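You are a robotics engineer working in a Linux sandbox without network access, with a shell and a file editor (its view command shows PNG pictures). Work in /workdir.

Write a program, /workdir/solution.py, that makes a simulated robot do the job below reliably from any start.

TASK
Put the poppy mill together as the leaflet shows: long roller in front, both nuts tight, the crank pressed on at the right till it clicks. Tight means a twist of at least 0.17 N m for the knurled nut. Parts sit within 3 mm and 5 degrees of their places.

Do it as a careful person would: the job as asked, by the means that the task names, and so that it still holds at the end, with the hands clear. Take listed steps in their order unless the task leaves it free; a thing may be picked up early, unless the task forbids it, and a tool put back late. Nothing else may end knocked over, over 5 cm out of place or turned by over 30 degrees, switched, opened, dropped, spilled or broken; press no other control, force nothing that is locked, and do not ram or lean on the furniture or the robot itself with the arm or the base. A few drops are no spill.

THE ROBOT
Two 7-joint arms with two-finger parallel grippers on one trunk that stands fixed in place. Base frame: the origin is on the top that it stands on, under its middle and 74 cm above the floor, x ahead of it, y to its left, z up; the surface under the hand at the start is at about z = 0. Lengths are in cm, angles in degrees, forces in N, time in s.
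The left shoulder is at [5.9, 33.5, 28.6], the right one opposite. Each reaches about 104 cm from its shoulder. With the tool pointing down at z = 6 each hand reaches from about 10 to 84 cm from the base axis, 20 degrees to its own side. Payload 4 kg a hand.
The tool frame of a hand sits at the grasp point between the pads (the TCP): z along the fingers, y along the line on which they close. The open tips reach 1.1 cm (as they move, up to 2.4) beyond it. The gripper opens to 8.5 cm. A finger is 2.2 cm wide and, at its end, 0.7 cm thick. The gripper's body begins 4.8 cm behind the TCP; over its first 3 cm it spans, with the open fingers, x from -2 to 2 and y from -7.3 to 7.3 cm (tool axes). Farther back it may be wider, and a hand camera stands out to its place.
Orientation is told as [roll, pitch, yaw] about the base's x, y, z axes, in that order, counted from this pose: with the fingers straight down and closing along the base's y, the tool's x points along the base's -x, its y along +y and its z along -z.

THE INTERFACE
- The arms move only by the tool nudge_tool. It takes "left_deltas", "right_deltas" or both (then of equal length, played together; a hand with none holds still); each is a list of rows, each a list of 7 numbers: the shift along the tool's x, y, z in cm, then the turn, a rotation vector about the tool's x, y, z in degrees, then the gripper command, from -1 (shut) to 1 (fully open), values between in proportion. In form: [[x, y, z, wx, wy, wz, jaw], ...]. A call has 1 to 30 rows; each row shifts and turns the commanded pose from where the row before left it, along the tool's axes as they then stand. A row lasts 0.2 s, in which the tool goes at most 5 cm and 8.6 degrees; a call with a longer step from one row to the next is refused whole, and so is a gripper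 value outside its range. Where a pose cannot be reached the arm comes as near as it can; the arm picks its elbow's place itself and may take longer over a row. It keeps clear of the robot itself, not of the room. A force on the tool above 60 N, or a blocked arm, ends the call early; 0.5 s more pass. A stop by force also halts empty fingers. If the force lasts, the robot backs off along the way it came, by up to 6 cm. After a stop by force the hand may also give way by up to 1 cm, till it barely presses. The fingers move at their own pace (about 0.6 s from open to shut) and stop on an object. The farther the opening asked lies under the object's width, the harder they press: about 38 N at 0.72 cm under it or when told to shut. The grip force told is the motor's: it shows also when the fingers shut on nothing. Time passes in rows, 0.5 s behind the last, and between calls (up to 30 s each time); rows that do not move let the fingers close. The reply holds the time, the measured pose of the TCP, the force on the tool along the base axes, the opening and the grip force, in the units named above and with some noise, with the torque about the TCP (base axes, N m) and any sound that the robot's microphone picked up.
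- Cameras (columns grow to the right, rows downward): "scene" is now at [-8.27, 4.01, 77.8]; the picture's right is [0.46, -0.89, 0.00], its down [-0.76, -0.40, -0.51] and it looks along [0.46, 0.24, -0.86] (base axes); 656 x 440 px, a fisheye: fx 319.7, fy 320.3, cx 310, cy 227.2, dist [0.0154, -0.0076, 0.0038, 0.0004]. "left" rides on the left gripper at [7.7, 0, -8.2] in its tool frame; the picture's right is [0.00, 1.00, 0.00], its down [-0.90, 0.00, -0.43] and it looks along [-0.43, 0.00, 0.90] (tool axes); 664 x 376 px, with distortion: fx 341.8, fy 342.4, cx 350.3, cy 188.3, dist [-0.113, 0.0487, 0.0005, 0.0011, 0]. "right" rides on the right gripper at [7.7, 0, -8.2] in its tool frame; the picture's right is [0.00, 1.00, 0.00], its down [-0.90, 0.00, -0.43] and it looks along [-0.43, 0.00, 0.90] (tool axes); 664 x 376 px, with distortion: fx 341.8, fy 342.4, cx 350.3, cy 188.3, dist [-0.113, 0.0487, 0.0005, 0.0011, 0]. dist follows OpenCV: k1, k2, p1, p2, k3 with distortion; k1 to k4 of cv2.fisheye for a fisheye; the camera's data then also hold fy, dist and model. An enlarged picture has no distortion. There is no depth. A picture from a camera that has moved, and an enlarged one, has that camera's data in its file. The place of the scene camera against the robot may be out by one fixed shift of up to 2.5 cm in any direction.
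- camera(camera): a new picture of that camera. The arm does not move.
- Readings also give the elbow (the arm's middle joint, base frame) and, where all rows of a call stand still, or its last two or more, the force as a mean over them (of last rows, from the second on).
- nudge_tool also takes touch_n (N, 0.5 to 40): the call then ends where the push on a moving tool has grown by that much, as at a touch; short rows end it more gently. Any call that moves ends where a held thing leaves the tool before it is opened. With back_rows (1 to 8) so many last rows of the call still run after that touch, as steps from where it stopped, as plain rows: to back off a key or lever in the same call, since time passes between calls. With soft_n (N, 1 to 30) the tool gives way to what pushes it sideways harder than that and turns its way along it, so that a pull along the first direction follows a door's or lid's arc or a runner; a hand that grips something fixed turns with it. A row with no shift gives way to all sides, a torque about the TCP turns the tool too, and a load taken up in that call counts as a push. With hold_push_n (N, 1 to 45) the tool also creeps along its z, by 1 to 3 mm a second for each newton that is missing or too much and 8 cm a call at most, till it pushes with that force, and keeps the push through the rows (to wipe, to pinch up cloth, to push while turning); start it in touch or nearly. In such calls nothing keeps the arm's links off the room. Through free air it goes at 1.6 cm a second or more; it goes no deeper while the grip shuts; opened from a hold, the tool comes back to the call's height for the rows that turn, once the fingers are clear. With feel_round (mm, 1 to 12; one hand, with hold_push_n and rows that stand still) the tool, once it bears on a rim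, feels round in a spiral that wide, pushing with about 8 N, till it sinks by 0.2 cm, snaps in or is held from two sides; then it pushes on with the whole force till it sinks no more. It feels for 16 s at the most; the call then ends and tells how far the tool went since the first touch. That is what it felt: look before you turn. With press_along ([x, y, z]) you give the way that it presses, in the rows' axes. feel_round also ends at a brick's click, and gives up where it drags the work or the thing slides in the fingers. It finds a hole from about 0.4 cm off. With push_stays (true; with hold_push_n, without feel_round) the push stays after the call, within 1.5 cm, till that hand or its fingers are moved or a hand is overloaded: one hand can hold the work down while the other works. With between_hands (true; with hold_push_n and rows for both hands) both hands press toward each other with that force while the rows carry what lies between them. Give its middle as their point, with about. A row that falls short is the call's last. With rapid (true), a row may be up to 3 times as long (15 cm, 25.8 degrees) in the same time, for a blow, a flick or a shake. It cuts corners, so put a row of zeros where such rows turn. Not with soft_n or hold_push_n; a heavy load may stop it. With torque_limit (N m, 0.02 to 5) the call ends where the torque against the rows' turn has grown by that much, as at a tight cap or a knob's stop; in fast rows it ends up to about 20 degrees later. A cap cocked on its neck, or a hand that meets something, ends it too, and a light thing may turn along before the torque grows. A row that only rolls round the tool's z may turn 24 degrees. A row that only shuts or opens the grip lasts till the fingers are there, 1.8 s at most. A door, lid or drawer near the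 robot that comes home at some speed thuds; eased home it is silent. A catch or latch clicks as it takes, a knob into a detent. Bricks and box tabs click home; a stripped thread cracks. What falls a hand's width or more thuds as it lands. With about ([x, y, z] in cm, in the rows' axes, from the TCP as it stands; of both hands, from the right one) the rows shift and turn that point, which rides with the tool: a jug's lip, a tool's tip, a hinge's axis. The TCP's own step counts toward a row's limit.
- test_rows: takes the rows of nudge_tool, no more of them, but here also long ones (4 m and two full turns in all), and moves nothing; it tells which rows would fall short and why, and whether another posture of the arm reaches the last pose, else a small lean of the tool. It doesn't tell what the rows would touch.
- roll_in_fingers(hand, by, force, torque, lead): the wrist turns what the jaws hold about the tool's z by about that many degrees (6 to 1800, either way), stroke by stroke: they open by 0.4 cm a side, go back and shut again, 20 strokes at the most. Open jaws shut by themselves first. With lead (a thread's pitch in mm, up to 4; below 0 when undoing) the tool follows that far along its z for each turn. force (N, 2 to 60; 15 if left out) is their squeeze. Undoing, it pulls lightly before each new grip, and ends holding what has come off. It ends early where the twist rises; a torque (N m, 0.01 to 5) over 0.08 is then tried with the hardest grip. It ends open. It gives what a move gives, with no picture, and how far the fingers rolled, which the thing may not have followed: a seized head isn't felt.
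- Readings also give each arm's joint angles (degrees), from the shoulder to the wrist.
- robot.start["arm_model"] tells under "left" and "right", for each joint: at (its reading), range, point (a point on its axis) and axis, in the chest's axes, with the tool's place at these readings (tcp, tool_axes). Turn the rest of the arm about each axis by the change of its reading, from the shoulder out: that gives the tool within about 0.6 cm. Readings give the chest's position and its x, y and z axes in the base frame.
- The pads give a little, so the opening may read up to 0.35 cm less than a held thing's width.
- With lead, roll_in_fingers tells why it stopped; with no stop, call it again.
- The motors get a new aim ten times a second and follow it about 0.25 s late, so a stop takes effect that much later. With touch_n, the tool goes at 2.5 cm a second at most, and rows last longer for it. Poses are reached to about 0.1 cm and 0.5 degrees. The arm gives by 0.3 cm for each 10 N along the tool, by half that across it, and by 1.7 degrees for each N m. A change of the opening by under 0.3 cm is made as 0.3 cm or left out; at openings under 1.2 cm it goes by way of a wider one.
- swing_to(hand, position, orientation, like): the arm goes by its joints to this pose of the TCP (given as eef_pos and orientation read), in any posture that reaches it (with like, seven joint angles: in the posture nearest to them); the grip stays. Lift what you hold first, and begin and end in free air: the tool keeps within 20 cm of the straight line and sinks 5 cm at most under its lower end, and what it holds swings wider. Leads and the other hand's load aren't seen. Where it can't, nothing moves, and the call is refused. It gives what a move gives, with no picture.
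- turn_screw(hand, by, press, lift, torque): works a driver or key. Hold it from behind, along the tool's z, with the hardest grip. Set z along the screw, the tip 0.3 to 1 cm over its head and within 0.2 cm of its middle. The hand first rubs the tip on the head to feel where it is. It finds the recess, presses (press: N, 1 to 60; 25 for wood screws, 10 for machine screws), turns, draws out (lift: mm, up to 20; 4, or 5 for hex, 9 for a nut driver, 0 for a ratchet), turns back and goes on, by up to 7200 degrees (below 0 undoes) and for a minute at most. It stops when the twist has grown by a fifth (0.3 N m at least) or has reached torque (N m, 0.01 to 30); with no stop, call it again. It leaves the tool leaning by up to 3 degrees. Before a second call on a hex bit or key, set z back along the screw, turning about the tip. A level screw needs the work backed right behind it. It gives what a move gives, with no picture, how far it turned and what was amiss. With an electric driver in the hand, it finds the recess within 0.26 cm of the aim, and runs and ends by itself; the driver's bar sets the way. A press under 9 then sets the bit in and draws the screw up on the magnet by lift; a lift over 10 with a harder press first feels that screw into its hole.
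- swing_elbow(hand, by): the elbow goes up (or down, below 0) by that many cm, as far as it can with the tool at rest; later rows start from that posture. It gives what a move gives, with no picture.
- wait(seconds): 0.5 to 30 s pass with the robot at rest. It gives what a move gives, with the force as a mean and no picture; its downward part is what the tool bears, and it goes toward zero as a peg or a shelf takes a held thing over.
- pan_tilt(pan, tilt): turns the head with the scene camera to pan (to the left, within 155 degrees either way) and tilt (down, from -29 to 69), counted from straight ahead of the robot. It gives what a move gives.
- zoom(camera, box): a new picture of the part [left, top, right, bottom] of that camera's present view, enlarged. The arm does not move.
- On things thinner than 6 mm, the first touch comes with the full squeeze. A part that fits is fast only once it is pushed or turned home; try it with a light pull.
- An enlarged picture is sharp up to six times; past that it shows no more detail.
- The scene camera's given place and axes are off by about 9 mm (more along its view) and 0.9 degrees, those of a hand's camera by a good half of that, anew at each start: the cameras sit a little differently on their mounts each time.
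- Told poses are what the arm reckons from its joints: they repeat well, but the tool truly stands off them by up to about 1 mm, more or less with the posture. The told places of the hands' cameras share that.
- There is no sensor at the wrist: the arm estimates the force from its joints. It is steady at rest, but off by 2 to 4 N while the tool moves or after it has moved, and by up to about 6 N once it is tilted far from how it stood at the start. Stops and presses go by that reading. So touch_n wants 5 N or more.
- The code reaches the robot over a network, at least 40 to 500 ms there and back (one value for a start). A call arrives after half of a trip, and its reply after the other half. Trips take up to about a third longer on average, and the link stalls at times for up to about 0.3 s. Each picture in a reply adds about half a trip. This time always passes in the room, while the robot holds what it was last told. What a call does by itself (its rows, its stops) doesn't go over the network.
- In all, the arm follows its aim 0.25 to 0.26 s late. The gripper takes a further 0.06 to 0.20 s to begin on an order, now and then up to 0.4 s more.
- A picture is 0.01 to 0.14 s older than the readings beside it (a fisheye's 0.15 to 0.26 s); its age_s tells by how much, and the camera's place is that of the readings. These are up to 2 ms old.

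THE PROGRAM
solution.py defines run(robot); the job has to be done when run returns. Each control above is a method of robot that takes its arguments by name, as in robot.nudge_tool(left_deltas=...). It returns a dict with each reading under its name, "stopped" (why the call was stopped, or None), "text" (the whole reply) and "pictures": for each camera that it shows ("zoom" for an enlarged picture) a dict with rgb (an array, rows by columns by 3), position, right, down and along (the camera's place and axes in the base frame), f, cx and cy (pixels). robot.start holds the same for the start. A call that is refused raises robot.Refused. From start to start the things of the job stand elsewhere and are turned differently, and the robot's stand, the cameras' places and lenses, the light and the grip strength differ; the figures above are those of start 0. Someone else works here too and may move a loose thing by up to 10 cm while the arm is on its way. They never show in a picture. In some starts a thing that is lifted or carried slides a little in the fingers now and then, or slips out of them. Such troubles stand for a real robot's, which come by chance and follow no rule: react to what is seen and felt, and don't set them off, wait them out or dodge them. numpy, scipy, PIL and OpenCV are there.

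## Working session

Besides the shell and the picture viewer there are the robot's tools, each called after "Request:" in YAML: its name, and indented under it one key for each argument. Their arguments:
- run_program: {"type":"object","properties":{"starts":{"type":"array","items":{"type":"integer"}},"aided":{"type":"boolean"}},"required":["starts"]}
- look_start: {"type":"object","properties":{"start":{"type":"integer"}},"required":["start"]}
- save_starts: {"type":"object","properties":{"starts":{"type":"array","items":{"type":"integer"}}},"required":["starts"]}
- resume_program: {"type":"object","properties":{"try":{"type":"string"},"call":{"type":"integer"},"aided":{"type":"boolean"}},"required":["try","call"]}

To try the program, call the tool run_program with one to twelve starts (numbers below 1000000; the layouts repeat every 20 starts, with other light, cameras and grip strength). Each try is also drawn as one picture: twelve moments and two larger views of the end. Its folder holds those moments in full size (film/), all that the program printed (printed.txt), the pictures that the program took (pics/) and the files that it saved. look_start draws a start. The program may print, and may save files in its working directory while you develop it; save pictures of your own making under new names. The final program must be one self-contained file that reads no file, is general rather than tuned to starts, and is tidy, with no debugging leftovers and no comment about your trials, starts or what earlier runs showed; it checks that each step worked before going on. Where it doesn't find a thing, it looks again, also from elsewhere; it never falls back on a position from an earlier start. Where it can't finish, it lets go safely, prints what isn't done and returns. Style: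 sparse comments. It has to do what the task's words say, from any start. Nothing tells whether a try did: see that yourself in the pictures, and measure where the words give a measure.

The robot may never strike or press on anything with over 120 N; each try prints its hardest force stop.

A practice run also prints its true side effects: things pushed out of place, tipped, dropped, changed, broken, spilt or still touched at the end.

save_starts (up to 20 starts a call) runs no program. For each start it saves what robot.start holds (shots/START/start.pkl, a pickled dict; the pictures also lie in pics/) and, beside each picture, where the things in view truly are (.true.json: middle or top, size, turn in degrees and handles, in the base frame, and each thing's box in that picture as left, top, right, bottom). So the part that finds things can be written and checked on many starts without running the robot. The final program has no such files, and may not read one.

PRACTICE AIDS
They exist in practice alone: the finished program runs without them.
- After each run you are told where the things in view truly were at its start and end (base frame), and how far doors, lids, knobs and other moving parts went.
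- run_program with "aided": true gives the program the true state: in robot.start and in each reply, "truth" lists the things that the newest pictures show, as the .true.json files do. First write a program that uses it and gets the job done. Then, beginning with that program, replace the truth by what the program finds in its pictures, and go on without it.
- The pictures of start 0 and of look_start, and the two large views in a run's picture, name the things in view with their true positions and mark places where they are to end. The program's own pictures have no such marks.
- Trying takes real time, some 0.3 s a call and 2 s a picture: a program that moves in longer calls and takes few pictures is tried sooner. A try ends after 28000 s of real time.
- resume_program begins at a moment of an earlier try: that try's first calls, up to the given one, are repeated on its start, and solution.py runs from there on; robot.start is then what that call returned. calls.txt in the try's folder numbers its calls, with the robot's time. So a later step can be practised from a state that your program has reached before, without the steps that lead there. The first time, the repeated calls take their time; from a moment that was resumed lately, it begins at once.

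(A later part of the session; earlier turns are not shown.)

```bash
cd /workdir; cat src/e_bench.py
```

```text
# ---------------------------------------------------------------- knowing where things are

GRID = np.stack(np.meshgrid(np.arange(-10, 100, 2.0), np.arange(-74, 75, 2.0), [0.0]), -1).reshape(-1, 3)
TABLE = (0, 0, 1, 0)
FIXTURES = ["body", "leaflet", "rest"]
PLAIN, SURE, HINT = 0.64, 0.48, 0.2
FINE = (0.3, 0.15, 0.07, 0.04)
KNOWN, ROUGHLY, TUMBLED = (0.07, 0.07, 0.04, 0.05, 0.05, 0.15), (1, 1, 1, 0.01, 0.01, 8), (1.5, 1.5, 1.5, 15, 15, 15)


def around(name, T, margin):
    shape = PARTS[name].shape
    return (apply(T, shape.verts)[:, None] + margin * np.r_[np.eye(3), -np.eye(3)]).reshape(-1, 3)


def middle_of(name, T):
    return apply(T, PARTS[name].shape.middle)


def stub_score(looks, T, rollers):
    """How well the views show the long end of an axle on a roller with this pose."""
    barrels = [(PARTS["short roller"].shape, P) for P in rollers]
    return sum(match(view, AXLE_STUB, T, hiders + barrels).score for view, hiders in looks)


class Bench:
    def __init__(self, robot):
        self.robot = robot
        self.arms = [Arm(robot, side) for side in ("left", "right")]
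        self.head = Camera("scene", [1.5] * 3 + [0.7] * 3)
        self.trunk = Shape(POST + [solid for arm in self.arms for solid in column(*arm.shoulder[:2])])
        self.places, self.hints, self.leads, self.fitted, self.walls = {}, {}, {}, [], []
        self.handled, self.trusted, self.lain = set(), set(), collections.defaultdict(list)
        self.random = np.random.default_rng(0)
        self.outline, self.bare, self.seen = np.array([[1, 0, -100.0]]), np.zeros(len(GRID), bool), np.zeros(len(GRID), bool)

    def things(self, *skip):
        return [(PARTS[n].shape, T) for n, T in self.places.items() if n not in skip] + [(self.trunk, np.eye(4))]

    def room(self, arm, *skip):
        others = [solid for other in self.arms if arm and other is not arm for solid in other.solids()]
        return Room(self.things(*skip) + others, [TABLE] + self.walls)

    def hiders(self, arm, *skip):
        held = [(PARTS[arm.held].shape, arm.T @ arm.hold)] if arm.held and arm.held not in skip else []
        return self.things(*skip) + held + [(hand_shape(round(arm.opening, 1), 6), arm.T)]

    def inside(self, points):
        """How far the points lie inside the table's edge."""
        return -np.max(points[:, :2] @ self.outline[:, :2].T + self.outline[:, 2], axis=1)

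    def on_table(self, points):
        return self.inside(points) > -1

    # moving about

    def travel(self, arm, goal):
        legs = route(arm, goal, self.room(arm))
        if legs is None:
            arm.failed.append(goal)
            return False
        for leg in legs:
            arm.follow(leg)
        return True

    def park(self, arm):
        roll = np.clip(arm.posture(arm.T)[2], 70, 290)
        for bearing in (45, 32, 20, 5, -10):
            T = arm.pose_for([np.radians(arm.outward * bearing), 38, 72, *-Z, roll])
            if not arm.parked and self.inside(T[None, :3, 3])[0] > 8 and self.travel(arm, T):
                arm.straighten()
                arm.parked = True

    def reach(self, arm, goal):
        for other in self.arms:
            if other is not arm:
                self.park(other)
        return self.travel(arm, goal)

    def move(self, arm, goal):
        if not self.reach(arm, goal):
            raise Trouble(f"the {arm.side} arm finds no clear way")

    def rise(self, arm):
        """Lifts a hand out of the head's sight and rolls it away from its stop."""
        tool = arm.T[:3, 2]
        roll = angle_about(tool, np.cross(arm.T[:3, 3] - WRIST * tool - arm.elbow, tool), arm.T[:3, 1])
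        path = line(arm.T, arm.pose_for([arm.settings(arm.T)[0], 39, 78, *-Z, 70 if roll > 0 else 290]), 4)
        arm.asked = 8.5
        if arm.can_follow(path):
            arm.follow(path)
            arm.straighten()

    def look_at(self, point, distance, arms, roll=None, unlike=()):
        """Brings a hand's camera to where it sees the point; tells which arm, if any."""
        options, room = [], self.room(None)
        for arm, lean, yaw in itertools.product(arms, (0, 20, -20, 40, -40), range(0, 360, 15)):
            lens = rot_z(yaw) @ rot_y(lean) @ DOWN @ arm.mount
            lens[:3, 3] = point - distance * lens[:3, 2]
            T = lens @ inv(arm.mount)
            _, _, its_roll, play = arm.posture(T)
            turn = abs(its_roll - roll) / 30 if roll else abs(its_roll - arm.posture(arm.T)[2]) / 150 + self.random.random()
            if play > 5 and all(lens[:3, 2] @ view.T[:3, 2] < 0.8 for view in unlike):
                options.append((abs(lean) / 20 + turn + 10 / play + apart(arm.T, T)[0] / 50, arm, T, lens[:3, 3]))
        tried = 0
        for _, arm, T, eye in sorted(options, key=lambda option: option[0]):
            near = point + 3 * unit(eye - point)
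            blocked = any(shape.hides(apply(inv(P), eye), apply(inv(P), [near]))[0]
                          for shape, P in self.things() if np.linalg.norm(apply(P, shape.middle) - point) > 2)
            if not blocked and room.whole_gap(arm, T) > 2.5:
                if self.reach(arm, T):
                    return arm
                tried += 1
                if tried == 4:
                    break
        return None

    def look_round(self, point, times, *skip):
        looks = []
        for _ in range(times):
            arm = self.look_at(point, 28, self.arms, unlike=[view for view, _ in looks])
            if arm:
                looks.append((arm.picture(), self.hiders(arm, *skip)))
        return looks

    # finding things

    def head_view(self):
        raw = self.robot.camera(camera="scene")["pictures"]["scene"]
        height, width = raw["rgb"].shape[:2]
        zooms = []
        for down, right in itertools.product((-0.3, 0.13), (-0.5, 0.5, 0)):
            middle = np.array([raw["cx"], raw["cy"]]) + raw["f"] * np.array([right * (0.83 + 0.4 * down), down])
            half = raw["f"] * (0.31 + 0.15 * down)
            corners = np.clip([*(middle - half), *(middle + half)], 0, [width, height] * 2)
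            zooms.append(self.robot.zoom(camera="scene", box=[int(v) for v in corners])["pictures"]["zoom"])
        return View(mosaic(raw, zooms), self.head)

    def note_table(self, view, others):
        uv = view.project(GRID)
        green = lookup(cv2.erode(view.chance("table"), np.ones((7, 7))), uv[None])[0] > 150
        visible = view.sees(GRID + 0.5 * Z, others)
        self.bare[visible] = green[visible]
        self.seen |= visible
        if view.camera is self.head and (green & visible).sum() > 50:
            self.outline = ConvexHull(GRID[green & visible, :2]).equations

    def note_wall(self):
        """The wall stands at the table's edge behind the mill."""
        corners = cv2.boxPoints(cv2.minAreaRect(GRID[self.inside(GRID) > -0.1, :2].astype(np.float32)))
        middles = (corners + np.roll(corners, 1, axis=0)) / 2
        normals = unit(middles - corners.mean(0))
        k = np.argmax(normals @ self.places["body"][:2, 0])
        self.walls = [(*-normals[k], 0, normals[k] @ middles[k])]

    def spot(self, view, name, others, spread=ON_TABLE):
        """Looks all over the head's picture for a thing that lies as it usually does."""
        kind = PARTS[name]
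        score, T = find(view, kind, kind.lies[:kind.usual], self.on_table, others, spread)
        if score > (HINT if name == "leaflet" else SURE if name in FIXTURES or "roller" in name else PLAIN):
            self.places[name] = T
        elif score > HINT:
            self.hints[name] = middle_of(name, T)
        return name in self.places

    def survey(self):
        self.places = {}
        for camera in [self.head] + [arm.camera for arm in self.arms]:
            camera.fix.T = np.eye(4)
        for arm in self.arms:
            self.rise(arm)
        for pan, tilt in ((0, 62), (35, 55), (-35, 55), (0, 45)):
            self.robot.pan_tilt(pan=pan, tilt=tilt)
            view, arms = self.head_view(), [solid for arm in self.arms for solid in arm.solids()]
            self.note_table(view, arms)
            if self.spot(view, "body", self.things() + arms, ROUGHLY):
                break
        else:
            raise Trouble("the mill's body is nowhere to be seen")
        self.spot(view, "leaflet", self.things() + arms, ROUGHLY)
        self.note_wall()
        self.align_head(view, arms, self.calibrate_hands())
        self.hunt()
        if "long roller" in self.places and "short roller" in self.places:
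            self.tell_rollers_apart()
        return True

    def calibrate_hands(self):
        """Finds the hands' cameras on their mounts from the body and the pads; tells where the body truly is."""
        shape, body = PARTS["body"].shape, None
        for arm in self.arms:
            terms, pad_terms = [], []
            rolls = (60, 120, 200, 280) if arm.posture(arm.T)[2] < 180 else (300, 240, 160, 80)
            for roll in rolls:
                known = self.places["body"] if body is None else body.T
                if not self.look_at(apply(known, (0, 0, 9)), 27, [arm], roll):
                    continue
                view, hiders = arm.picture(), self.hiders(arm, *self.places)
                if not terms:
                    score, T = find(view, PARTS["body"], [np.eye(4)], lambda p: np.linalg.norm(p - known[:3, 3], axis=1) < 8,
                                    hiders, (1, 1, 1, 1, 1, 8))
                    if score < 0.4:
                        continue
                    guess = Guess(at(*T[:2, 3]) @ rot_z(turn_of(T)[2]), (1, 1, 0.05, 0.01, 0.01, 8))
                    guess.T = T
                pads, sleeves = pad_shapes(arm.opening)
                terms.append((view, shape, guess, False, hiders))
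                pad_terms.append((view, pads, Guess(np.eye(4), np.ones(6)), True, [(sleeves, view.tool)]))
                adjust(terms, [guess, arm.camera.fix], (0.5, 0.25, 0.12))
            if len(terms) < 3:
                raise Trouble(f"the {arm.side} hand's camera doesn't get to see the mill")
            adjust(terms + pad_terms, [guess, arm.camera.fix], (0.1, 0.06, 0.04))
            if min(match(view, shape, guess.T, hiders).score for view, _, _, _, hiders in terms) < 0.45:
                raise Trouble(f"the {arm.side} hand's views of the mill don't agree")
            body = guess
        return at(*body.T[:2, 3]) @ rot_z(turn_of(body.T)[2])

    def align_head(self, view, arms, body):
        """Corrects the head's camera by the body's true place, finds the parts, and corrects it further by them."""
        change = body @ inv(self.places["body"])
        self.head.fix.T = inv(view.told) @ change @ view.T
        self.places = {name: change @ T for name, T in self.places.items()}
        self.note_table(view, arms)
        for name in list(PARTS)[2:]:
            self.spot(view, name, self.things() + arms, ROUGHLY)
        guesses = {name: Guess(T, ON_TABLE) for name, T in self.places.items()}
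        for name, guess in guesses.items():
            guess.prior[2, 3] -= min((guess.T[2, 3] - lie[2, 3] for lie in PARTS[name].lies[:PARTS[name].usual]
                                      if np.allclose(lie[2, :3], guess.T[2, :3], atol=0.1)), key=abs)
        terms = [(view, PARTS[n].shape, guess, False, self.things(n) + arms) for n, guess in guesses.items()]
        adjust(terms, [term[2] for term in terms[1:]] + [self.head.fix], (0.5, 0.3, 0.2, 0.12))
        self.places = {name: guess.T for name, guess in guesses.items()}
        self.seen[:], self.bare[:] = False, False
        self.note_table(view, self.things() + arms)
        self.note_wall()

    def tell_rollers_apart(self):
        """Finds which of the rollers' four ends has the long axle."""
        names = ["long roller", "short roller"]
        poses = [self.places[name] for name in names]
        looks = self.look_round((poses[0] + poses[1])[:3, 3] / 2, 2, *names)
        poses = [settle(looks, PARTS["short roller"].shape, T, ON_TABLE)[3] for T in poses]
        ends = [(k, T @ flip) for k, T in enumerate(poses) for flip in PARTS["short roller"].alike[:2]]
        k, T = max(ends, key=lambda end: stub_score(looks, end[1], poses))
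        self.places.update({"long roller": T, "short roller": poses[1 - k]})

    def unseen_views(self):
        """Takes the hands' cameras to where the head's can't see, the likeliest places first."""
        open_to_view = (~self.seen | ~self.bare) & (self.inside(GRID) > 2) & (GRID[:, 0] > 4)
        for shape, T in self.things():
            open_to_view &= cKDTree(apply(T, shape.cloud[shape.cloud[:, 2] < 27])[:, :2]).query(GRID[:, :2])[0] > 1.5
        worth = open_to_view * np.exp(-np.linalg.norm(GRID - self.places["body"][:3, 3], axis=1) / 25)
        groups = cKDTree(GRID).query_ball_point(GRID, 7)
        for _ in range(16):
            if not worth.any():
                return
            best = np.argmax([worth[group].sum() * (worth[k] > 0) for k, group in enumerate(groups)])
            worth[np.linalg.norm(GRID - GRID[best], axis=1) < 3] = 0
            arm = self.look_at(GRID[best] + Z, 30, self.arms)
            if not arm:
                worth[groups[best]] *= 0.2
                continue
            view = arm.picture()
            worth[view.sees(GRID + Z, self.hiders(arm))] *= 0.05
            self.note_table(view, self.hiders(arm))
            yield arm, view

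    def missing(self):
        return [name for name in PARTS if name not in self.places and name not in FIXTURES]

    def lose(self, name, *poses):
        """Forgets a part's place, and keeps the poses near which it may be."""
        known = [self.places.pop(name)] if name in self.places else []
        self.leads[name] = [*poses, *known]

    def lies_of(self, name):
        kind = PARTS[name]
        return kind.lies if name in self.handled or "roller" in name else kind.lies[:kind.usual]

    def candidates(self, looks, name, point, fallen):
        """Poses in which the part may lie near the point, fitted to all the views."""
        kind, reach = PARTS[name], lambda p: (np.linalg.norm(p[:, :2] - point[:2], axis=1) < 18) & self.on_table(p)
        if not fallen:
            starts = [T for (view, hiders), lie in itertools.product(looks, self.lies_of(name))
                      for T in search(view, kind, [lie], reach, hiders, 3)]
            return [settle(looks, kind.shape, T, ON_TABLE) for T in starts + self.leads.get(name, [])]
        things, starts = Room(self.things(), []).tree, list(self.leads.get(name, []))
        for (view, hiders), height in itertools.product(looks, (0.5 * kind.shape.radius, 5, 9.5, 14, 21)):
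            def area(p):
                return reach(p) & (things.query(p + height * Z)[0] < kind.shape.radius + 2)

            found = search(view, kind, [shifted(T, height * Z) for T in kind.slants], area, hiders[-1:], 6, 20)
            starts += [settle([(view, hiders[-1:])], kind.shape, T, TUMBLED, 1.5)[3] for T in found]
        fits = sorted((settle(looks, kind.shape, T, TUMBLED, 2.5) for T in starts), key=lambda fit: -fit[0])
        return fits + [settle(looks, kind.shape, fit[3] @ S, TUMBLED) for fit in fits[:4] for S in (np.eye(4), rot_z(180))]

    def seek(self, name, point, fallen=False):
        """Looks at a place from several sides for a part, and again if it turns up at the pictures' edge."""
        for _ in range(2):
            looks = self.look_round(point, 3 if name in self.handled else 2)
            fits = self.candidates(looks, name, point, False) if looks else []
            if fallen and looks and not any(score > PLAIN and share > 0.5 for _, score, share, _ in fits):
                fits += self.candidates(looks, name, point, True)
            _, score, share, T = max(fits, key=lambda fit: fit[0], default=(0, 0, 0, None))
            if score < 0.4:
                return False
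            before, point = point, middle_of(name, T)
            if np.linalg.norm(point - before) < 4 or share > 0.8 and score > 0.62:
                break
        if score > SURE and share > 0.25:
            if name == "long roller":
                T = max((T, T @ rot_z(180)), key=lambda P: stub_score(looks, P, [P]))
            self.places[name] = T
            self.trusted.add(name)
        return name in self.places

    def hunt(self):
        """Follows up the hints for the parts that have no place, then searches what is hidden from the head."""
        for name in self.missing():
            if name in self.hints:
                self.seek(name, self.hints.pop(name))
            if name not in self.places and self.leads.get(name):
                point = middle_of(name, self.leads[name][0])
                below = Room(self.things(), []).points
                below = below[(np.linalg.norm(below[:, :2] - point[:2], axis=1) < 2) & (below[:, 2] < point[2]), 2]
                self.seek(name, np.r_[point[:2], np.max(below, initial=0) + 1], name in self.handled)
        views = self.unseen_views()
        while self.missing() and (look := next(views, None)):
            hiders = self.hiders(look[0])
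            for name in self.missing():
                score, T = find(look[1], PARTS[name], self.lies_of(name), self.on_table, hiders)
                if score > 0.35:
                    self.seek(name, middle_of(name, T), name in self.handled)

    def find_again(self):
        for arm in self.arms:
            self.park(arm)
        view, arms = self.head_view(), [solid for arm in self.arms for solid in arm.solids()]
        for name, T in list(self.places.items()):
            score, share, _ = match(view, PARTS[name].shape, T, self.things(name) + arms)
            if name not in self.fitted + ["body", "leaflet"] and share > 0.6 and score < 0.3:
                self.lose(name)
        if "rest" not in self.places and not self.spot(view, "rest", self.things() + arms) and "rest" in self.leads:
            self.places["rest"] = self.leads["rest"][0]
        for name in self.missing():
            score, T = find(view, PARTS[name], self.lies_of(name), self.on_table, self.things() + arms)
            if score > 0.35:
                self.hints[name] = middle_of(name, T)
        self.seen[:] = False
        self.note_table(view, self.things() + arms)
        self.hunt()

    def inspect(self, arm, name):
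        """Makes sure of a part's place from close by."""
        T, shape, hiders = self.places[name], PARTS[name].shape, self.hiders(arm, name)
        view = arm.picture(around(name, T, 1.5))
        guess = Guess(T, (1, 1, 0.05, 0.3, 0.3, 8))
        adjust([(view, shape, guess, False, hiders)], [guess], (0.5,) + FINE)
        score, share, _ = match(view, shape, guess.T, hiders)
        as_known = name in self.trusted and apart(T, guess.T)[0] < 0.4
        if score < (0.36 if as_known else 0.52) or share < 0.2:
            self.lose(name)
            raise Trouble(f"the {name} isn't where it was")
        self.places[name] = guess.T
```

```bash
cd /workdir; cat src/f_handle.py src/g_job.py src/h_run.py
```

```text
# ---------------------------------------------------------------- taking and placing

BACK = 8.0
Way = collections.namedtuple("Way", "cost poses")
Plan = collections.namedtuple("Plan", "name cost arm grip width opening poses way")


def strain(arm, T):
    """How awkward tool poses are, and the hand's roll in them. Poses like those that failed count as more so."""
    _, wrist, roll, play = arm.posture(T)
    cost = tilt_of(T) / 20 + 8 / np.maximum(play, 1) + np.linalg.norm(wrist - arm.shoulder, axis=-1) / 60
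    cost += np.maximum(-arm.posture(at(z=10) @ T)[3], 0) / 10
    doubt = sum(np.exp(-np.sum((T - F) ** 2 * [1.4, 1.4, 1.4, 0.01], (-2, -1))) for F in arm.failed)
    return np.where((play > 1) & (tilt_of(T) < 92) & (doubt < 2.5), cost + 2 * doubt, np.inf), roll


def clears_table(tools, widths):
    clear = np.zeros(tools.shape[:-2], bool)
    for width in set(widths):
        rows = tools[..., widths == width, 2, :]
        clear[..., widths == width] = np.min(rows[..., :3] @ hand_shape(round(width, 1)).corners.T, -1) + rows[..., 3] > 0.1
    return clear


def grasp_strain(arm, T, grips):
    """How awkward each grip is on a part with this pose, and the hand's roll in it."""
    tools, (cost, roll) = T @ grips.poses, np.full((2, len(grips.poses)), np.inf)
    k = (tilt_of(tools) < 70) & clears_table(tools, grips.widths)
    cost[k], roll[k] = strain(arm, tools[k])
    cost[k] = np.maximum(cost[k], strain(arm, tools[k] @ at(z=-BACK))[0]) + grips.costs[k]
    return cost, roll


def squeeze_cost(gap):
    return np.inf if gap < 0.1 else 4 * max(0, 0.7 - gap)


def through(poses):
    return poses[:1] + [T for A, B in zip(poses, poses[1:]) for T in line(A, B)]


def lowered(place, height, short_by=(0,)):
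    return [Way(2.5 * gap, [shifted(place, height * Z), shifted(place, gap * Z)]) for gap in short_by]


class Planner(Bench):
    def pick_cost(self, arm, T, width, room, own):
        """What it costs to close in on a grip, and how wide to open for it."""
        lifted = shifted(T, 3 * Z)
        if min(room.arm_gap(arm, T), room.arm_gap(arm, T @ at(z=-BACK))) < 1 or room.hand_gap(lifted, width) < 0.1:
            return np.inf, 0
        best = (np.inf, 0)
        for extra in (2.2, 1.5, 0.9):
            opening = min(width + extra, 8.5)
            cost = (2.2 - extra) / 2
            for back in (0, 1.5, 3, 5, BACK):
                if cost < best[0]:
                    P = T @ at(z=-back)
                    near = 2 * box_gap(apply(inv(P), own), hand_boxes(opening))
                    cost = max(cost, squeeze_cost(min(room.hand_gap(P, opening), near + 0.05)))
            best = min(best, (cost, opening))
        return best

    def place_cost(self, arm, tools, width, room):
        if min(room.arm_gap(arm, T) for T in tools) < 1 or arm.posture(at(z=10) @ tools[0])[3] < -10:
            return np.inf
        leaving = [(tools[-1] @ at(z=-back), min(width + 0.6, 8.5)) for back in (0, 1.5, 3, 5)]
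        gap = FAR
        for T, opening in leaving + [(T, width) for T in through(tools)]:
            if gap >= 0.1:
                gap = min(gap, room.hand_gap(T, opening))
        return squeeze_cost(gap) / 2

    def choose(self, name, ways, upright=False, ignore=(), here=None):
        """The best arm, grip and way for a part. A way is a list of the part's poses that ends at its place."""
        kind, room = PARTS[name], self.room(None, name, *ignore)
        clutter = Room(self.things(name, "body", *self.fitted, *ignore), self.walls)
        ways = [way for way in ways if min(clutter.gap(apply(T, kind.shape.cloud[::2])) for T in through(way.poses)) > 0.4]
        if not ways:
            return None
        holder = next((arm for arm in self.arms if arm.held == name), None)
        grips, widths = (inv(holder.hold)[None], np.array([holder.opening])) if holder else kind.grips[:2]
        here = holder.T @ holder.hold if holder else self.places[name] if here is None else here
        options = []
        for arm in [holder] if holder else self.arms:
            start, roll = (np.zeros(1), arm.posture(arm.T[None])[2]) if holder else grasp_strain(arm, here, kind.grips)
            usable = np.flatnonzero(np.isfinite(start))
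            for w, way in enumerate(ways):
                first, last = ((way.poses[k] @ kind.alike)[:, None] @ grips[usable] for k in (0, -1))
                s, u = np.nonzero((tilt_of(last) < (4 if upright else 92)) & clears_table(last, widths[usable]))
                (finish, end_roll), g = strain(arm, last[s, u]), usable[u]
                total = np.maximum(finish, strain(arm, first[s, u])[0]) + np.abs(end_roll - roll[g]) / 200 + start[g] + way.cost
                options += [(total[k], self.arms.index(arm), w, s[k], g[k]) for k in np.argsort(total)[:1000] if total[k] < np.inf]
        own, picks, puts, best, least = apply(here, kind.shape.cloud), {}, {}, None, np.inf
        for cost, a, w, s, g in sorted(options):
            if cost >= least - 0.2 or len(puts) > 1500:
                break
            arm, grip, width = self.arms[a], grips[g], widths[g]
            if (a, g) not in picks:
                picks[a, g] = (0, width) if holder else self.pick_cost(arm, here @ grip, width, room, own)
            if cost + picks[a, g][0] >= least:
                continue
            poses = [T @ kind.alike[s] for T in ways[w].poses]
            key = (a, w, (np.round(poses[-1] @ grip, 2) + 0.0).tobytes())
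            if key not in puts:
                puts[key] = self.place_cost(arm, [T @ grip for T in poses], width, room)
            if cost + picks[a, g][0] + puts[key] < least:
                least = cost + picks[a, g][0] + puts[key]
                best = Plan(name, least, arm, grip, width, picks[a, g][1], poses, ways[w])
        return best

    def free_spots(self, name, near, shun):
        """Bare places on the table, within easy reach and away from the work and from all that is tall."""
        points = np.vstack([apply(T, shape.cloud) for shape, T in self.things(name)])
        low, tall = points[points[:, 2] < 27], points[points[:, 2] > 9]
        taken = np.vstack([low, apply(self.places["body"], [(-15, 0, 0), (-20, 0, 0), (-7, -13, 0), (4, -13, 0)]), *shun])
        clear = np.minimum(cKDTree(taken[:, :2]).query(GRID[:, :2])[0], self.inside(GRID) - 2) - PARTS[name].shape.radius
        reach = np.min([np.abs(np.linalg.norm(GRID[:, :2] - arm.shoulder[:2], axis=1) - 43) for arm in self.arms], axis=0)
        cost = np.maximum(8 - clear, 0) + np.maximum(22 - cKDTree(tall[:, :2]).query(GRID[:, :2])[0], 0) / 3 + reach / 3
        cost += (np.linalg.norm(GRID - near, axis=1) + np.linalg.norm(GRID - self.places["body"][:3, 3], axis=1)) / 20
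        cost += np.where(clear > 2, 3 * ~self.seen, np.inf)
        spots = []
        while len(spots) < 4 and np.isfinite(cost.min()):
            spots.append(GRID[np.argmin(cost)])
            cost[np.linalg.norm(GRID - spots[-1], axis=1) < 12] = np.inf
        return spots

    def resting_ways(self, name, near, shun=()):
        """Ways to lay a part on the free spots, other than it has lain before: a list for each lie."""
        spots, groups = self.free_spots(name, near, shun), []
        for lie in PARTS[name].on_table:
            yaws = range(0, 360 // PARTS[name].turns, 30) if abs(lie[2, 2]) > 0.99 else range(0, 360, 30)
            rests = [(rank, at(*spot) @ rot_z(yaw) @ lie) for rank, spot in enumerate(spots) for yaw in yaws]
            groups.append([Way(0.4 * rank, [shifted(T, 3 * Z), T]) for rank, T in rests
                           if all(max(apart(T, P)) > 5 for P in self.lain[name])])
        return groups

    def plan_aside(self, name, near, shun=()):
        return next(filter(None, (self.choose(name, ways) for ways in self.resting_ways(name, near, shun))), None)

    def effort_left(self, name, groups, ways, upright):
        """For each way of laying a part down, what it then takes to bring it home, counting further changes of grip."""
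        kind, rests, left = PARTS[name], sum(groups, []), []
        for k, group in enumerate(groups):
            for way in group:
                onward = k < kind.usual and self.choose(name, ways, upright, here=way.poses[-1])
                left.append(onward.cost if onward else 6 if kind.is_tipped(way.poses[-1]) else np.inf)
        holds = np.full((len(rests), 2, kind.grips.family.max() + 1), np.inf)
        for (k, way), (a, arm) in itertools.product(enumerate(rests), enumerate(self.arms)):
            np.minimum.at(holds[k, a], kind.grips.family, grasp_strain(arm, way.poses[-1], kind.grips)[0] + way.cost)
        for _ in range(3):
            left = np.minimum(left, 4 + np.min(holds + np.min(holds.T + left, axis=2).T, axis=(1, 2)))
        return [Way(way.cost + 2.5 * effort, way.poses) for way, effort in zip(rests, left) if effort < np.inf]

    def plan_regrasp(self, name, ways, upright):
        """A plan that lays a part down where it can be taken in a better way."""
        groups = self.resting_ways(name, middle_of(name, self.places[name]))
        if not any(self.choose(name, group) for group in groups):
            return None
        rests = self.effort_left(name, groups, ways, upright)
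        while plan := self.choose(name, rests):
            there, better = plan.way.poses[-1], [way for way in rests if way.cost < plan.way.cost - 9]
            if PARTS[name].is_tipped(there) or self.choose(name, ways, upright, here=there) or self.choose(name, better, here=there):
                return plan
            rests = [way for way in rests if way is not plan.way]
        return None

    def plan_clearing(self, name, ways, upright):
        """A plan that puts aside the loose part that keeps this one from being taken or placed, if any does."""
        loose = [n for n in self.places if n not in FIXTURES + self.fitted + [name]]
        plan = self.choose(name, ways, upright, loose) if loose else None
        if plan is None:
            return None
        poses = through(plan.poses)
        tools = [T @ plan.grip for T in poses + [self.places[name]]]

        def gap(other):
            room = Room([(PARTS[other].shape, self.places[other])], [])
            return min([room.hand_gap(T, plan.opening) for T in tools] + [room.arm_gap(plan.arm, T) for T in tools]
                       + [room.gap(apply(T, PARTS[name].shape.cloud[::2])) for T in poses])

        shun = [apply(T, [(0, y, -z) for y in (-5, 5) for z in (0, 8, 16)]) for T in tools]
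        blockers = [other for other in sorted(loose, key=gap) if gap(other) < 1]
        return next(filter(None, (self.plan_aside(n, middle_of(n, self.places[n]), shun) for n in blockers)), None)


class Handler(Planner):
    def take(self, plan, lift=3 * Z):
        """Picks a part up; tells whether it lay as the plan had it."""
        name, arm, expected = plan.name, plan.arm, self.places[plan.name]
        arm.asked = plan.opening
        if not self.reach(arm, expected @ plan.grip @ at(z=-BACK)):
            return False
        self.inspect(arm, name)
        distance, angle = apart(expected, self.places[name])
        if distance > 0.6 or angle > 8:
            return False
        T = self.places[name] @ plan.grip
        if not arm.can_follow(line(arm.T, T) + line(T, shifted(T, lift))):
            arm.failed.append(T)
            return False
        arm.way_out = [T @ at(z=-BACK)]
        arm.go(T @ at(z=-4.5))
        if arm.feel(T, 10) > 0.25:
            self.lose(name)
            raise Trouble(f"the fingers met something on their way to the {name}")
        arm.set_jaws(SHUT)
        if not max(-0.45, 0.05 - plan.width) < arm.opening - plan.width < 0.35:
            arm.set_jaws(plan.opening)
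            self.lose(name)
            raise Trouble(f"the fingers didn't close on the {name}")
        arm.held, arm.hold, arm.way_out = name, inv(plan.grip), [shifted(T, lift)]
        self.lose(name)
        self.handled.add(name)
        arm.go(arm.way_out[0], 0.7)
        arm.way_out = []
        return True

    def sight(self, arm, also=()):
        """Measures how the part sits in the hand, in a picture that takes in some other points too."""
        name, shape = arm.held, PARTS[arm.held].shape
        view = arm.picture(np.vstack([around(name, arm.T @ arm.hold, 1), *also]))
        hiders, best, pads = self.hiders(arm, name), (0.0, None), at(z=tip_reach(arm.opening) - 0.5)
        for slide, swing in itertools.product((0, 0.6), (0, 12, -12, 25, -25)):
            hold = Guess(pads @ pose((0, 0, slide), (0, swing, 0)) @ inv(pads) @ arm.hold, (0.3, 0.06, 0.3, 1, 5, 1))
            adjust([(view, shape, hold, True, hiders)], [hold], FINE)
            score = match(view, shape, arm.T @ hold.T, hiders).score
            if score > best[0] + 0.03:
                best = (score, hold.T)
            if best[0] > 0.6:
                break
        if best[0] < 0.35:
            raise Trouble(f"the {name} doesn't sit in the fingers as it was taken")
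        arm.hold = best[1]
        return view

    def locate(self, arm, view, anchor):
        """Where this hand's camera sees a thing whose place is already known well."""
        guess = Guess(self.places[anchor], KNOWN)
        adjust([(view, PARTS[anchor].shape, guess, False, self.hiders(arm, anchor))], [guess], FINE[1:])
        return guess.T

    def let_go(self, arm):
        room, width = self.room(arm), arm.opening
        roomy = (extra for extra in (2, 1.2)
                 if min(room.hand_gap(arm.T @ at(z=-back), min(width + extra, 8.5)) for back in (0, 2, 4)) > 0.25)
        self.places[arm.held], arm.held = arm.T @ arm.hold, None
        arm.set_jaws(min(width + next(roomy, 0.7), 8.5))
        self.withdraw(arm)

    def withdraw(self, arm):
        room, T, arm.way_out = self.room(arm), arm.T, []
        for back in np.arange(1, 17):
            further = arm.T @ at(z=-back)
            if arm.posture(further)[3] < 0 or back > 3 and room.whole_gap(arm, further) < 0.1:
                break
            T = further
            if back >= 6 and room.whole_gap(arm, T) > 2.3:
                break
        arm.go(T, 1.2)

    def back_out(self, arm):
        while arm.way_out:
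            arm.go(arm.way_out.pop(), 0.8)

    def check(self, arm, name, anchor, poses):
        """Measures a part that should have one of these poses; tells its pose against the anchor."""
        shape, hiders = PARTS[name].shape, self.hiders(arm, name)
        view = arm.picture(np.vstack([around(name, T, 3) for T in poses]))
        base, found = self.locate(arm, view, anchor), []
        for T in poses:
            guess = Guess(T, (0.3, 0.3, 0.3, 3, 3, 3))
            adjust([(view, shape, guess, False, hiders)], [guess], FINE)
            found.append((match(view, shape, guess.T, hiders).score, inv(base) @ guess.T))
        score, T = max(found, key=lambda f: f[0])
        if score < 0.35:
            self.lose(name, poses[len(poses) // 2])
            raise Trouble(f"the {name} isn't to be seen where it was put")
        self.places[name] = self.places[anchor] @ T
        return T

    def lay_down(self, plan):
        name, arm = plan.name, plan.arm
        self.move(arm, plan.poses[0] @ inv(arm.hold))
        self.sight(arm)
        above, down = (T @ inv(arm.hold) for T in plan.poses)
        arm.go(above)
        arm.way_out = [above]
        arm.feel(shifted(down, -0.2 * Z), 6)
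        self.let_go(arm)
        self.trusted.add(name)
        self.lain[name].append(plan.way.poses[-1])
        if PARTS[name].is_tipped(plan.way.poses[-1]):
            self.lose(name)
        else:
            self.inspect(arm, name)

    def make_way(self, name, ways, upright):
        """Moves what keeps a part from going its way, or lays the part itself down anew."""
        plan = (self.plan_clearing(name, ways, upright) or self.plan_regrasp(name, ways, upright)
                or self.plan_clearing(name, sum(self.resting_ways(name, middle_of(name, self.places[name])), []), False))
        if plan is None:
            self.lose(name)
            raise Trouble(f"neither hand can get hold of the {name}")
        if self.take(plan):
            self.lay_down(plan)

    def free_hands(self):
        """Backs both hands out and puts down what they hold."""
        for arm in self.arms:
            if arm.slipped:
                self.lose(arm.held, arm.T @ arm.hold, *self.leads[arm.held])
                arm.held, arm.slipped = None, False
                self.withdraw(arm)
            self.back_out(arm)
            if arm.held:
                plan = self.plan_aside(arm.held, arm.T[:3, 3] * [1, 1, 0])
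                if plan is None:
                    raise Trouble(f"there is nowhere to put the {arm.held} down")
                self.lay_down(plan)


# ---------------------------------------------------------------- the leaflet's steps

def scuttle_ways():
    return [Way(lift / 8 + (15 - start) / 2, [at(x, 0, FLOOR + z) for x, z in (
        (-start, lift), (-2, lift), (-2, 0.25), (SCUTTLE_X, 0.25), (SCUTTLE_X, 0))])
        for lift in (0.8, 2.2, 3.7) for start in (15, 13.5)]


def crank_pose(swing, y=CRANK_SEAT):
    return at(-SLOT_X, -y, AXLE_Z) @ rot_y(90 + swing) @ rot_x(90)


def crank_ways():
    return [Way(abs(swing) / 60, [crank_pose(swing, AXLE_END + 1.2), crank_pose(swing)]) for swing in range(-90, 91, 15)]


def lowering(title, names, place, height, short_by=(0,), anchor="body"):
    return Step(title, names, anchor, place, lowered(place, height, short_by))


Step = collections.namedtuple("Step", "title names anchor place ways")
SIDES = (("left", STUD_Y), ("right", -STUD_Y))
STEPS = [
    Step("scuttle", ["scuttle"], "body", at(SCUTTLE_X, 0, FLOOR), scuttle_ways()),
    lowering("long roller", ["long roller"], at(-SLOT_X, 0, AXLE_Z), 5.2),
    lowering("short roller", ["short roller"], at(SLOT_X, 0, AXLE_Z), 5.2, (0, 0.3, 0.6, 1, 1.5, 2, 2.6)),
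    *[lowering(f"{side} keeper", ["keeper 1", "keeper 2"], at(0, y, KEEPER_Z), 3) for side, y in SIDES],
    *[Step(f"{side} nut", ["nut 1", "nut 2"], "body", at(0, y, NUT_Z), lowered(at(0, y, STUD_TOP - 0.1), 1.2))
      for side, y in SIDES],
    Step("crank", ["crank"], "body", crank_pose(0), crank_ways()),
    lowering("hopper", ["hopper"], at(z=LEDGE_Z), 4.5),
    lowering("cover", ["cover"], at(z=HOPPER_TOP - COVER_LIP), 4, anchor="hopper"),
]


def misplacement(name, T, place):
    """By how many cm and degrees a part is off its place; a round one may have any turn about its axis."""
    off = inv(place) @ T
    if "roller" in name or "nut" in name or name == "crank":
        k = 1 if "roller" in name else 2
        along = abs(off[k, k]) if name == "short roller" else off[k, k]
        return np.linalg.norm(off[:3, 3]), np.degrees(np.arccos(np.clip(along, -1, 1)))
    return np.linalg.norm(off[:3, 3]), min(apart(S, off)[1] for S in PARTS[name].alike)


def in_place(name, T, place):
    distance, angle = misplacement(name, T, place)
    return distance < 0.27 and angle < 4.5


class Job(Handler):
    clicked = False

    def persist(self, title, action, tries):
        """Tries an action, each time with the hands free, till it tells that it has worked."""
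        for _ in range(tries):
            try:
                self.free_hands()
                if action():
                    return
            except (Trouble, self.robot.Refused) as trouble:
                print(f"{title}: {trouble}")
        raise Trouble(f"no success with the {title}")

    def fit(self, step):
        self.persist(step.title, lambda: self.attempt(step), 20)

    def stand_clear(self):
        for arm in self.arms:
            self.park(arm)
        return True

    def finish(self):
        """Leaves the hands empty and clear of the work; as a last resort, sets a part down right where it is."""
        try:
            self.persist("last moves", self.stand_clear, 4)
        except Trouble:
            for arm in self.arms:
                with contextlib.suppress(Trouble, self.robot.Refused):
                    if arm.held:
                        arm.feel(shifted(arm.T, -arm.T[2, 3] * Z), 6)
                        self.let_go(arm)

    def attempt(self, step):
        """Fits a part, or else does what has to come first; tells whether it is in place."""
        if self.missing():
            self.find_again()
        anchor = self.places[step.anchor]
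        names = sorted((name for name in step.names if name in self.places and name not in self.fitted),
                       key=lambda name: apart(self.places[name], anchor @ step.place)[0])
        if not names:
            raise Trouble("the part is nowhere to be seen")
        name, found = names[0], inv(anchor) @ self.places[names[0]]
        distance, angle = misplacement(name, found, step.place)
        if "nut" in name and distance < 0.9 and angle < 10:
            plan = self.choose(name, lowered(self.places[name], 0), True)
            if plan is None or not self.take(plan, 0 * Z):
                return False
            found = self.tighten(plan.arm, name, step.place)
        elif not in_place(name, found, step.place) or name == "crank" and not self.clicked:
            ways, upright = [Way(way.cost, [anchor @ T for T in way.poses]) for way in step.ways], "nut" in name
            plan = next(filter(None, (self.choose(name, ways, upright) for name in names)), None)
            if plan is None:
                self.make_way(name, ways, upright)
                return False
            name, on_axle = plan.name, name == "crank" and distance < 2 and angle < 15
            if not self.take(plan, 3 * (-anchor[:3, 1] if on_axle else Z)):
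                return False
            found = self.put_in(step, name, plan.arm, [inv(anchor) @ T for T in plan.poses])
        if not in_place(name, found, step.place):
            raise Trouble("the {} sits {:.1f} cm and {:.0f} degrees off its place".format(name, *misplacement(name, found, step.place)))
        if name == "crank" and not self.clicked:
            raise Trouble("the crank hasn't clicked")
        self.fitted.append(name)
        return True

    def aim(self, step, arm, poses):
        """Brings the held part to the start of its way in; tells the tool's poses along that way."""
        anchor = self.places[step.anchor]
        self.move(arm, anchor @ poses[0] @ inv(arm.hold))
        view = self.sight(arm, [(anchor @ poses[1])[:3, 3] + 2.5 * np.r_[np.eye(3), -np.eye(3)]])
        anchor = self.locate(arm, view, step.anchor)
        tools = [anchor @ T @ inv(arm.hold) for T in poses]
        room = self.room(None)
        if min(room.hand_gap(T, arm.opening) for T in through(tools)) < 0.02 or not arm.can_follow(through(tools)):
            arm.failed.append(tools[0])
            raise Trouble(f"the {arm.held} has slid in the fingers and has to be taken anew")
        arm.go(tools[0])
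        return tools

    def put_in(self, step, name, arm, poses):
        """Takes the held part along its way in and lets go; tells where it then is against the anchor."""
        insert = self.start_nut if "nut" in name else self.press_on if name == "crank" else self.slide_in
        for _ in range(3):
            tools = self.aim(step, arm, poses)
            arm.way_out, self.leads[name] = tools[:1], [self.places[step.anchor] @ poses[-1]]
            if insert(arm, tools):
                break
            self.back_out(arm)
        else:
            arm.failed.append(tools[0])
            raise Trouble(f"the {name} doesn't go home")
        if "nut" in name:
            return self.tighten(arm, name, step.place)
        self.let_go(arm)
        if name == "crank":
            self.robot.wait(seconds=4)
            swings = [self.places["body"] @ crank_pose(swing) for swing in range(-90, 91, 10)]
            if not self.clicked:
                self.check(arm, name, "body", swings)
                self.push_home(arm)
            return self.check(arm, name, "body", swings)
        lands = shifted(poses[-1], Z * (step.place[2, 3] - poses[-1][2, 3]))
        return self.check(arm, name, step.anchor, [self.places[step.anchor] @ lands])

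    def slide_in(self, arm, tools):
        for T in tools[1:-1]:
            if arm.feel(T) > 0.3:
                return False
            arm.way_out.append(T)
        return arm.feel(shifted(tools[-1], -0.1 * Z)) < 0.3

    def start_nut(self, arm, tools):
        if np.linalg.norm(arm.hold[:2, 3] - arm.hold[:2, 2] / arm.hold[2, 2] * arm.hold[2, 3]) > 0.6:
            raise Trouble("the nut sits askew in the fingers")
        return 0.3 < arm.feel(shifted(tools[-1], -0.6 * Z), 6, 0.1) < 0.8

    def tighten(self, arm, name, place):
        """Runs the nut down, looking after every two turns how far it has come."""
        body, self.places[name], arm.held = self.places["body"], arm.T @ arm.hold, None
        arm.way_out = [shifted(arm.T, 4 * Z)]
        arm.roll(240, TIGHT)
        torque, stops = TIGHT, 0
        for _ in range(9):
            found = self.check(arm, name, "body", [self.places[name]])
            left = found[2, 3] - NUT_Z
            if stops == 2 or misplacement(name, shifted(found, -left * Z), place)[0] > 0.3:
                break
            grasp = apply(self.places[name], (0, 0, 0.35 + tip_reach(2.45)))
            arm.go(at(*grasp) @ rot_z(turn_of(arm.T @ inv(DOWN))[2]) @ DOWN)
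            if arm.roll(120 if stops else np.clip(360 * left / PITCH, 360, 720), torque):
                stops += 1
            elif left < 0.05:
                torque = max(0.2, torque - 0.03)
        self.withdraw(arm)
        if stops < 2:
            raise Trouble("the nut doesn't come tight")
        return found

    def press_on(self, arm, tools):
        way = unit(tools[-1][:3, 3] - tools[0][:3, 3])
        if arm.feel(shifted(tools[-1], 0.3 * way), 8, 0.1) > 1.1:
            return False
        self.clicked = arm.press(way, (14, 19, 24))
        arm.hold = inv(arm.T) @ tools[-1] @ arm.hold
        return True

    def push_home(self, arm):
        """Pushes on the crank's hub with the shut fingers."""
        way, T = self.places["body"][:3, 1], arm.T.copy()
        x, _, z = way @ T[:3, :3]
        T[:3, 3] = apply(self.places["crank"], (0, 0, 2.19)) - T[:3, :3] @ [1.1 * x, 0, tip_reach(SHUT) - 0.8 * (1 - z)]
        arm.set_jaws(SHUT)
        self.move(arm, shifted(T, -1.5 * way))
        arm.way_out = [arm.T]
        if abs(arm.feel(shifted(T, 0.7 * way), 8, 0.1) - 0.7) < 0.6:
            self.clicked = arm.press(way, (20, 26, 32, 38, 44))
        self.back_out(arm)
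        self.withdraw(arm)


def run(robot):
    job = Job(robot)
    try:
        job.persist("survey", job.survey, 3)
        for step in STEPS:
            job.fit(step)
    except Trouble as trouble:
        print(f"Stopped: {trouble}.")
    finally:
        job.finish()
    left = [step.title for step in STEPS[len(job.fitted):]]
    print(f"Not fitted: {', '.join(left)}." if left else "The poppy mill is put together.")
```

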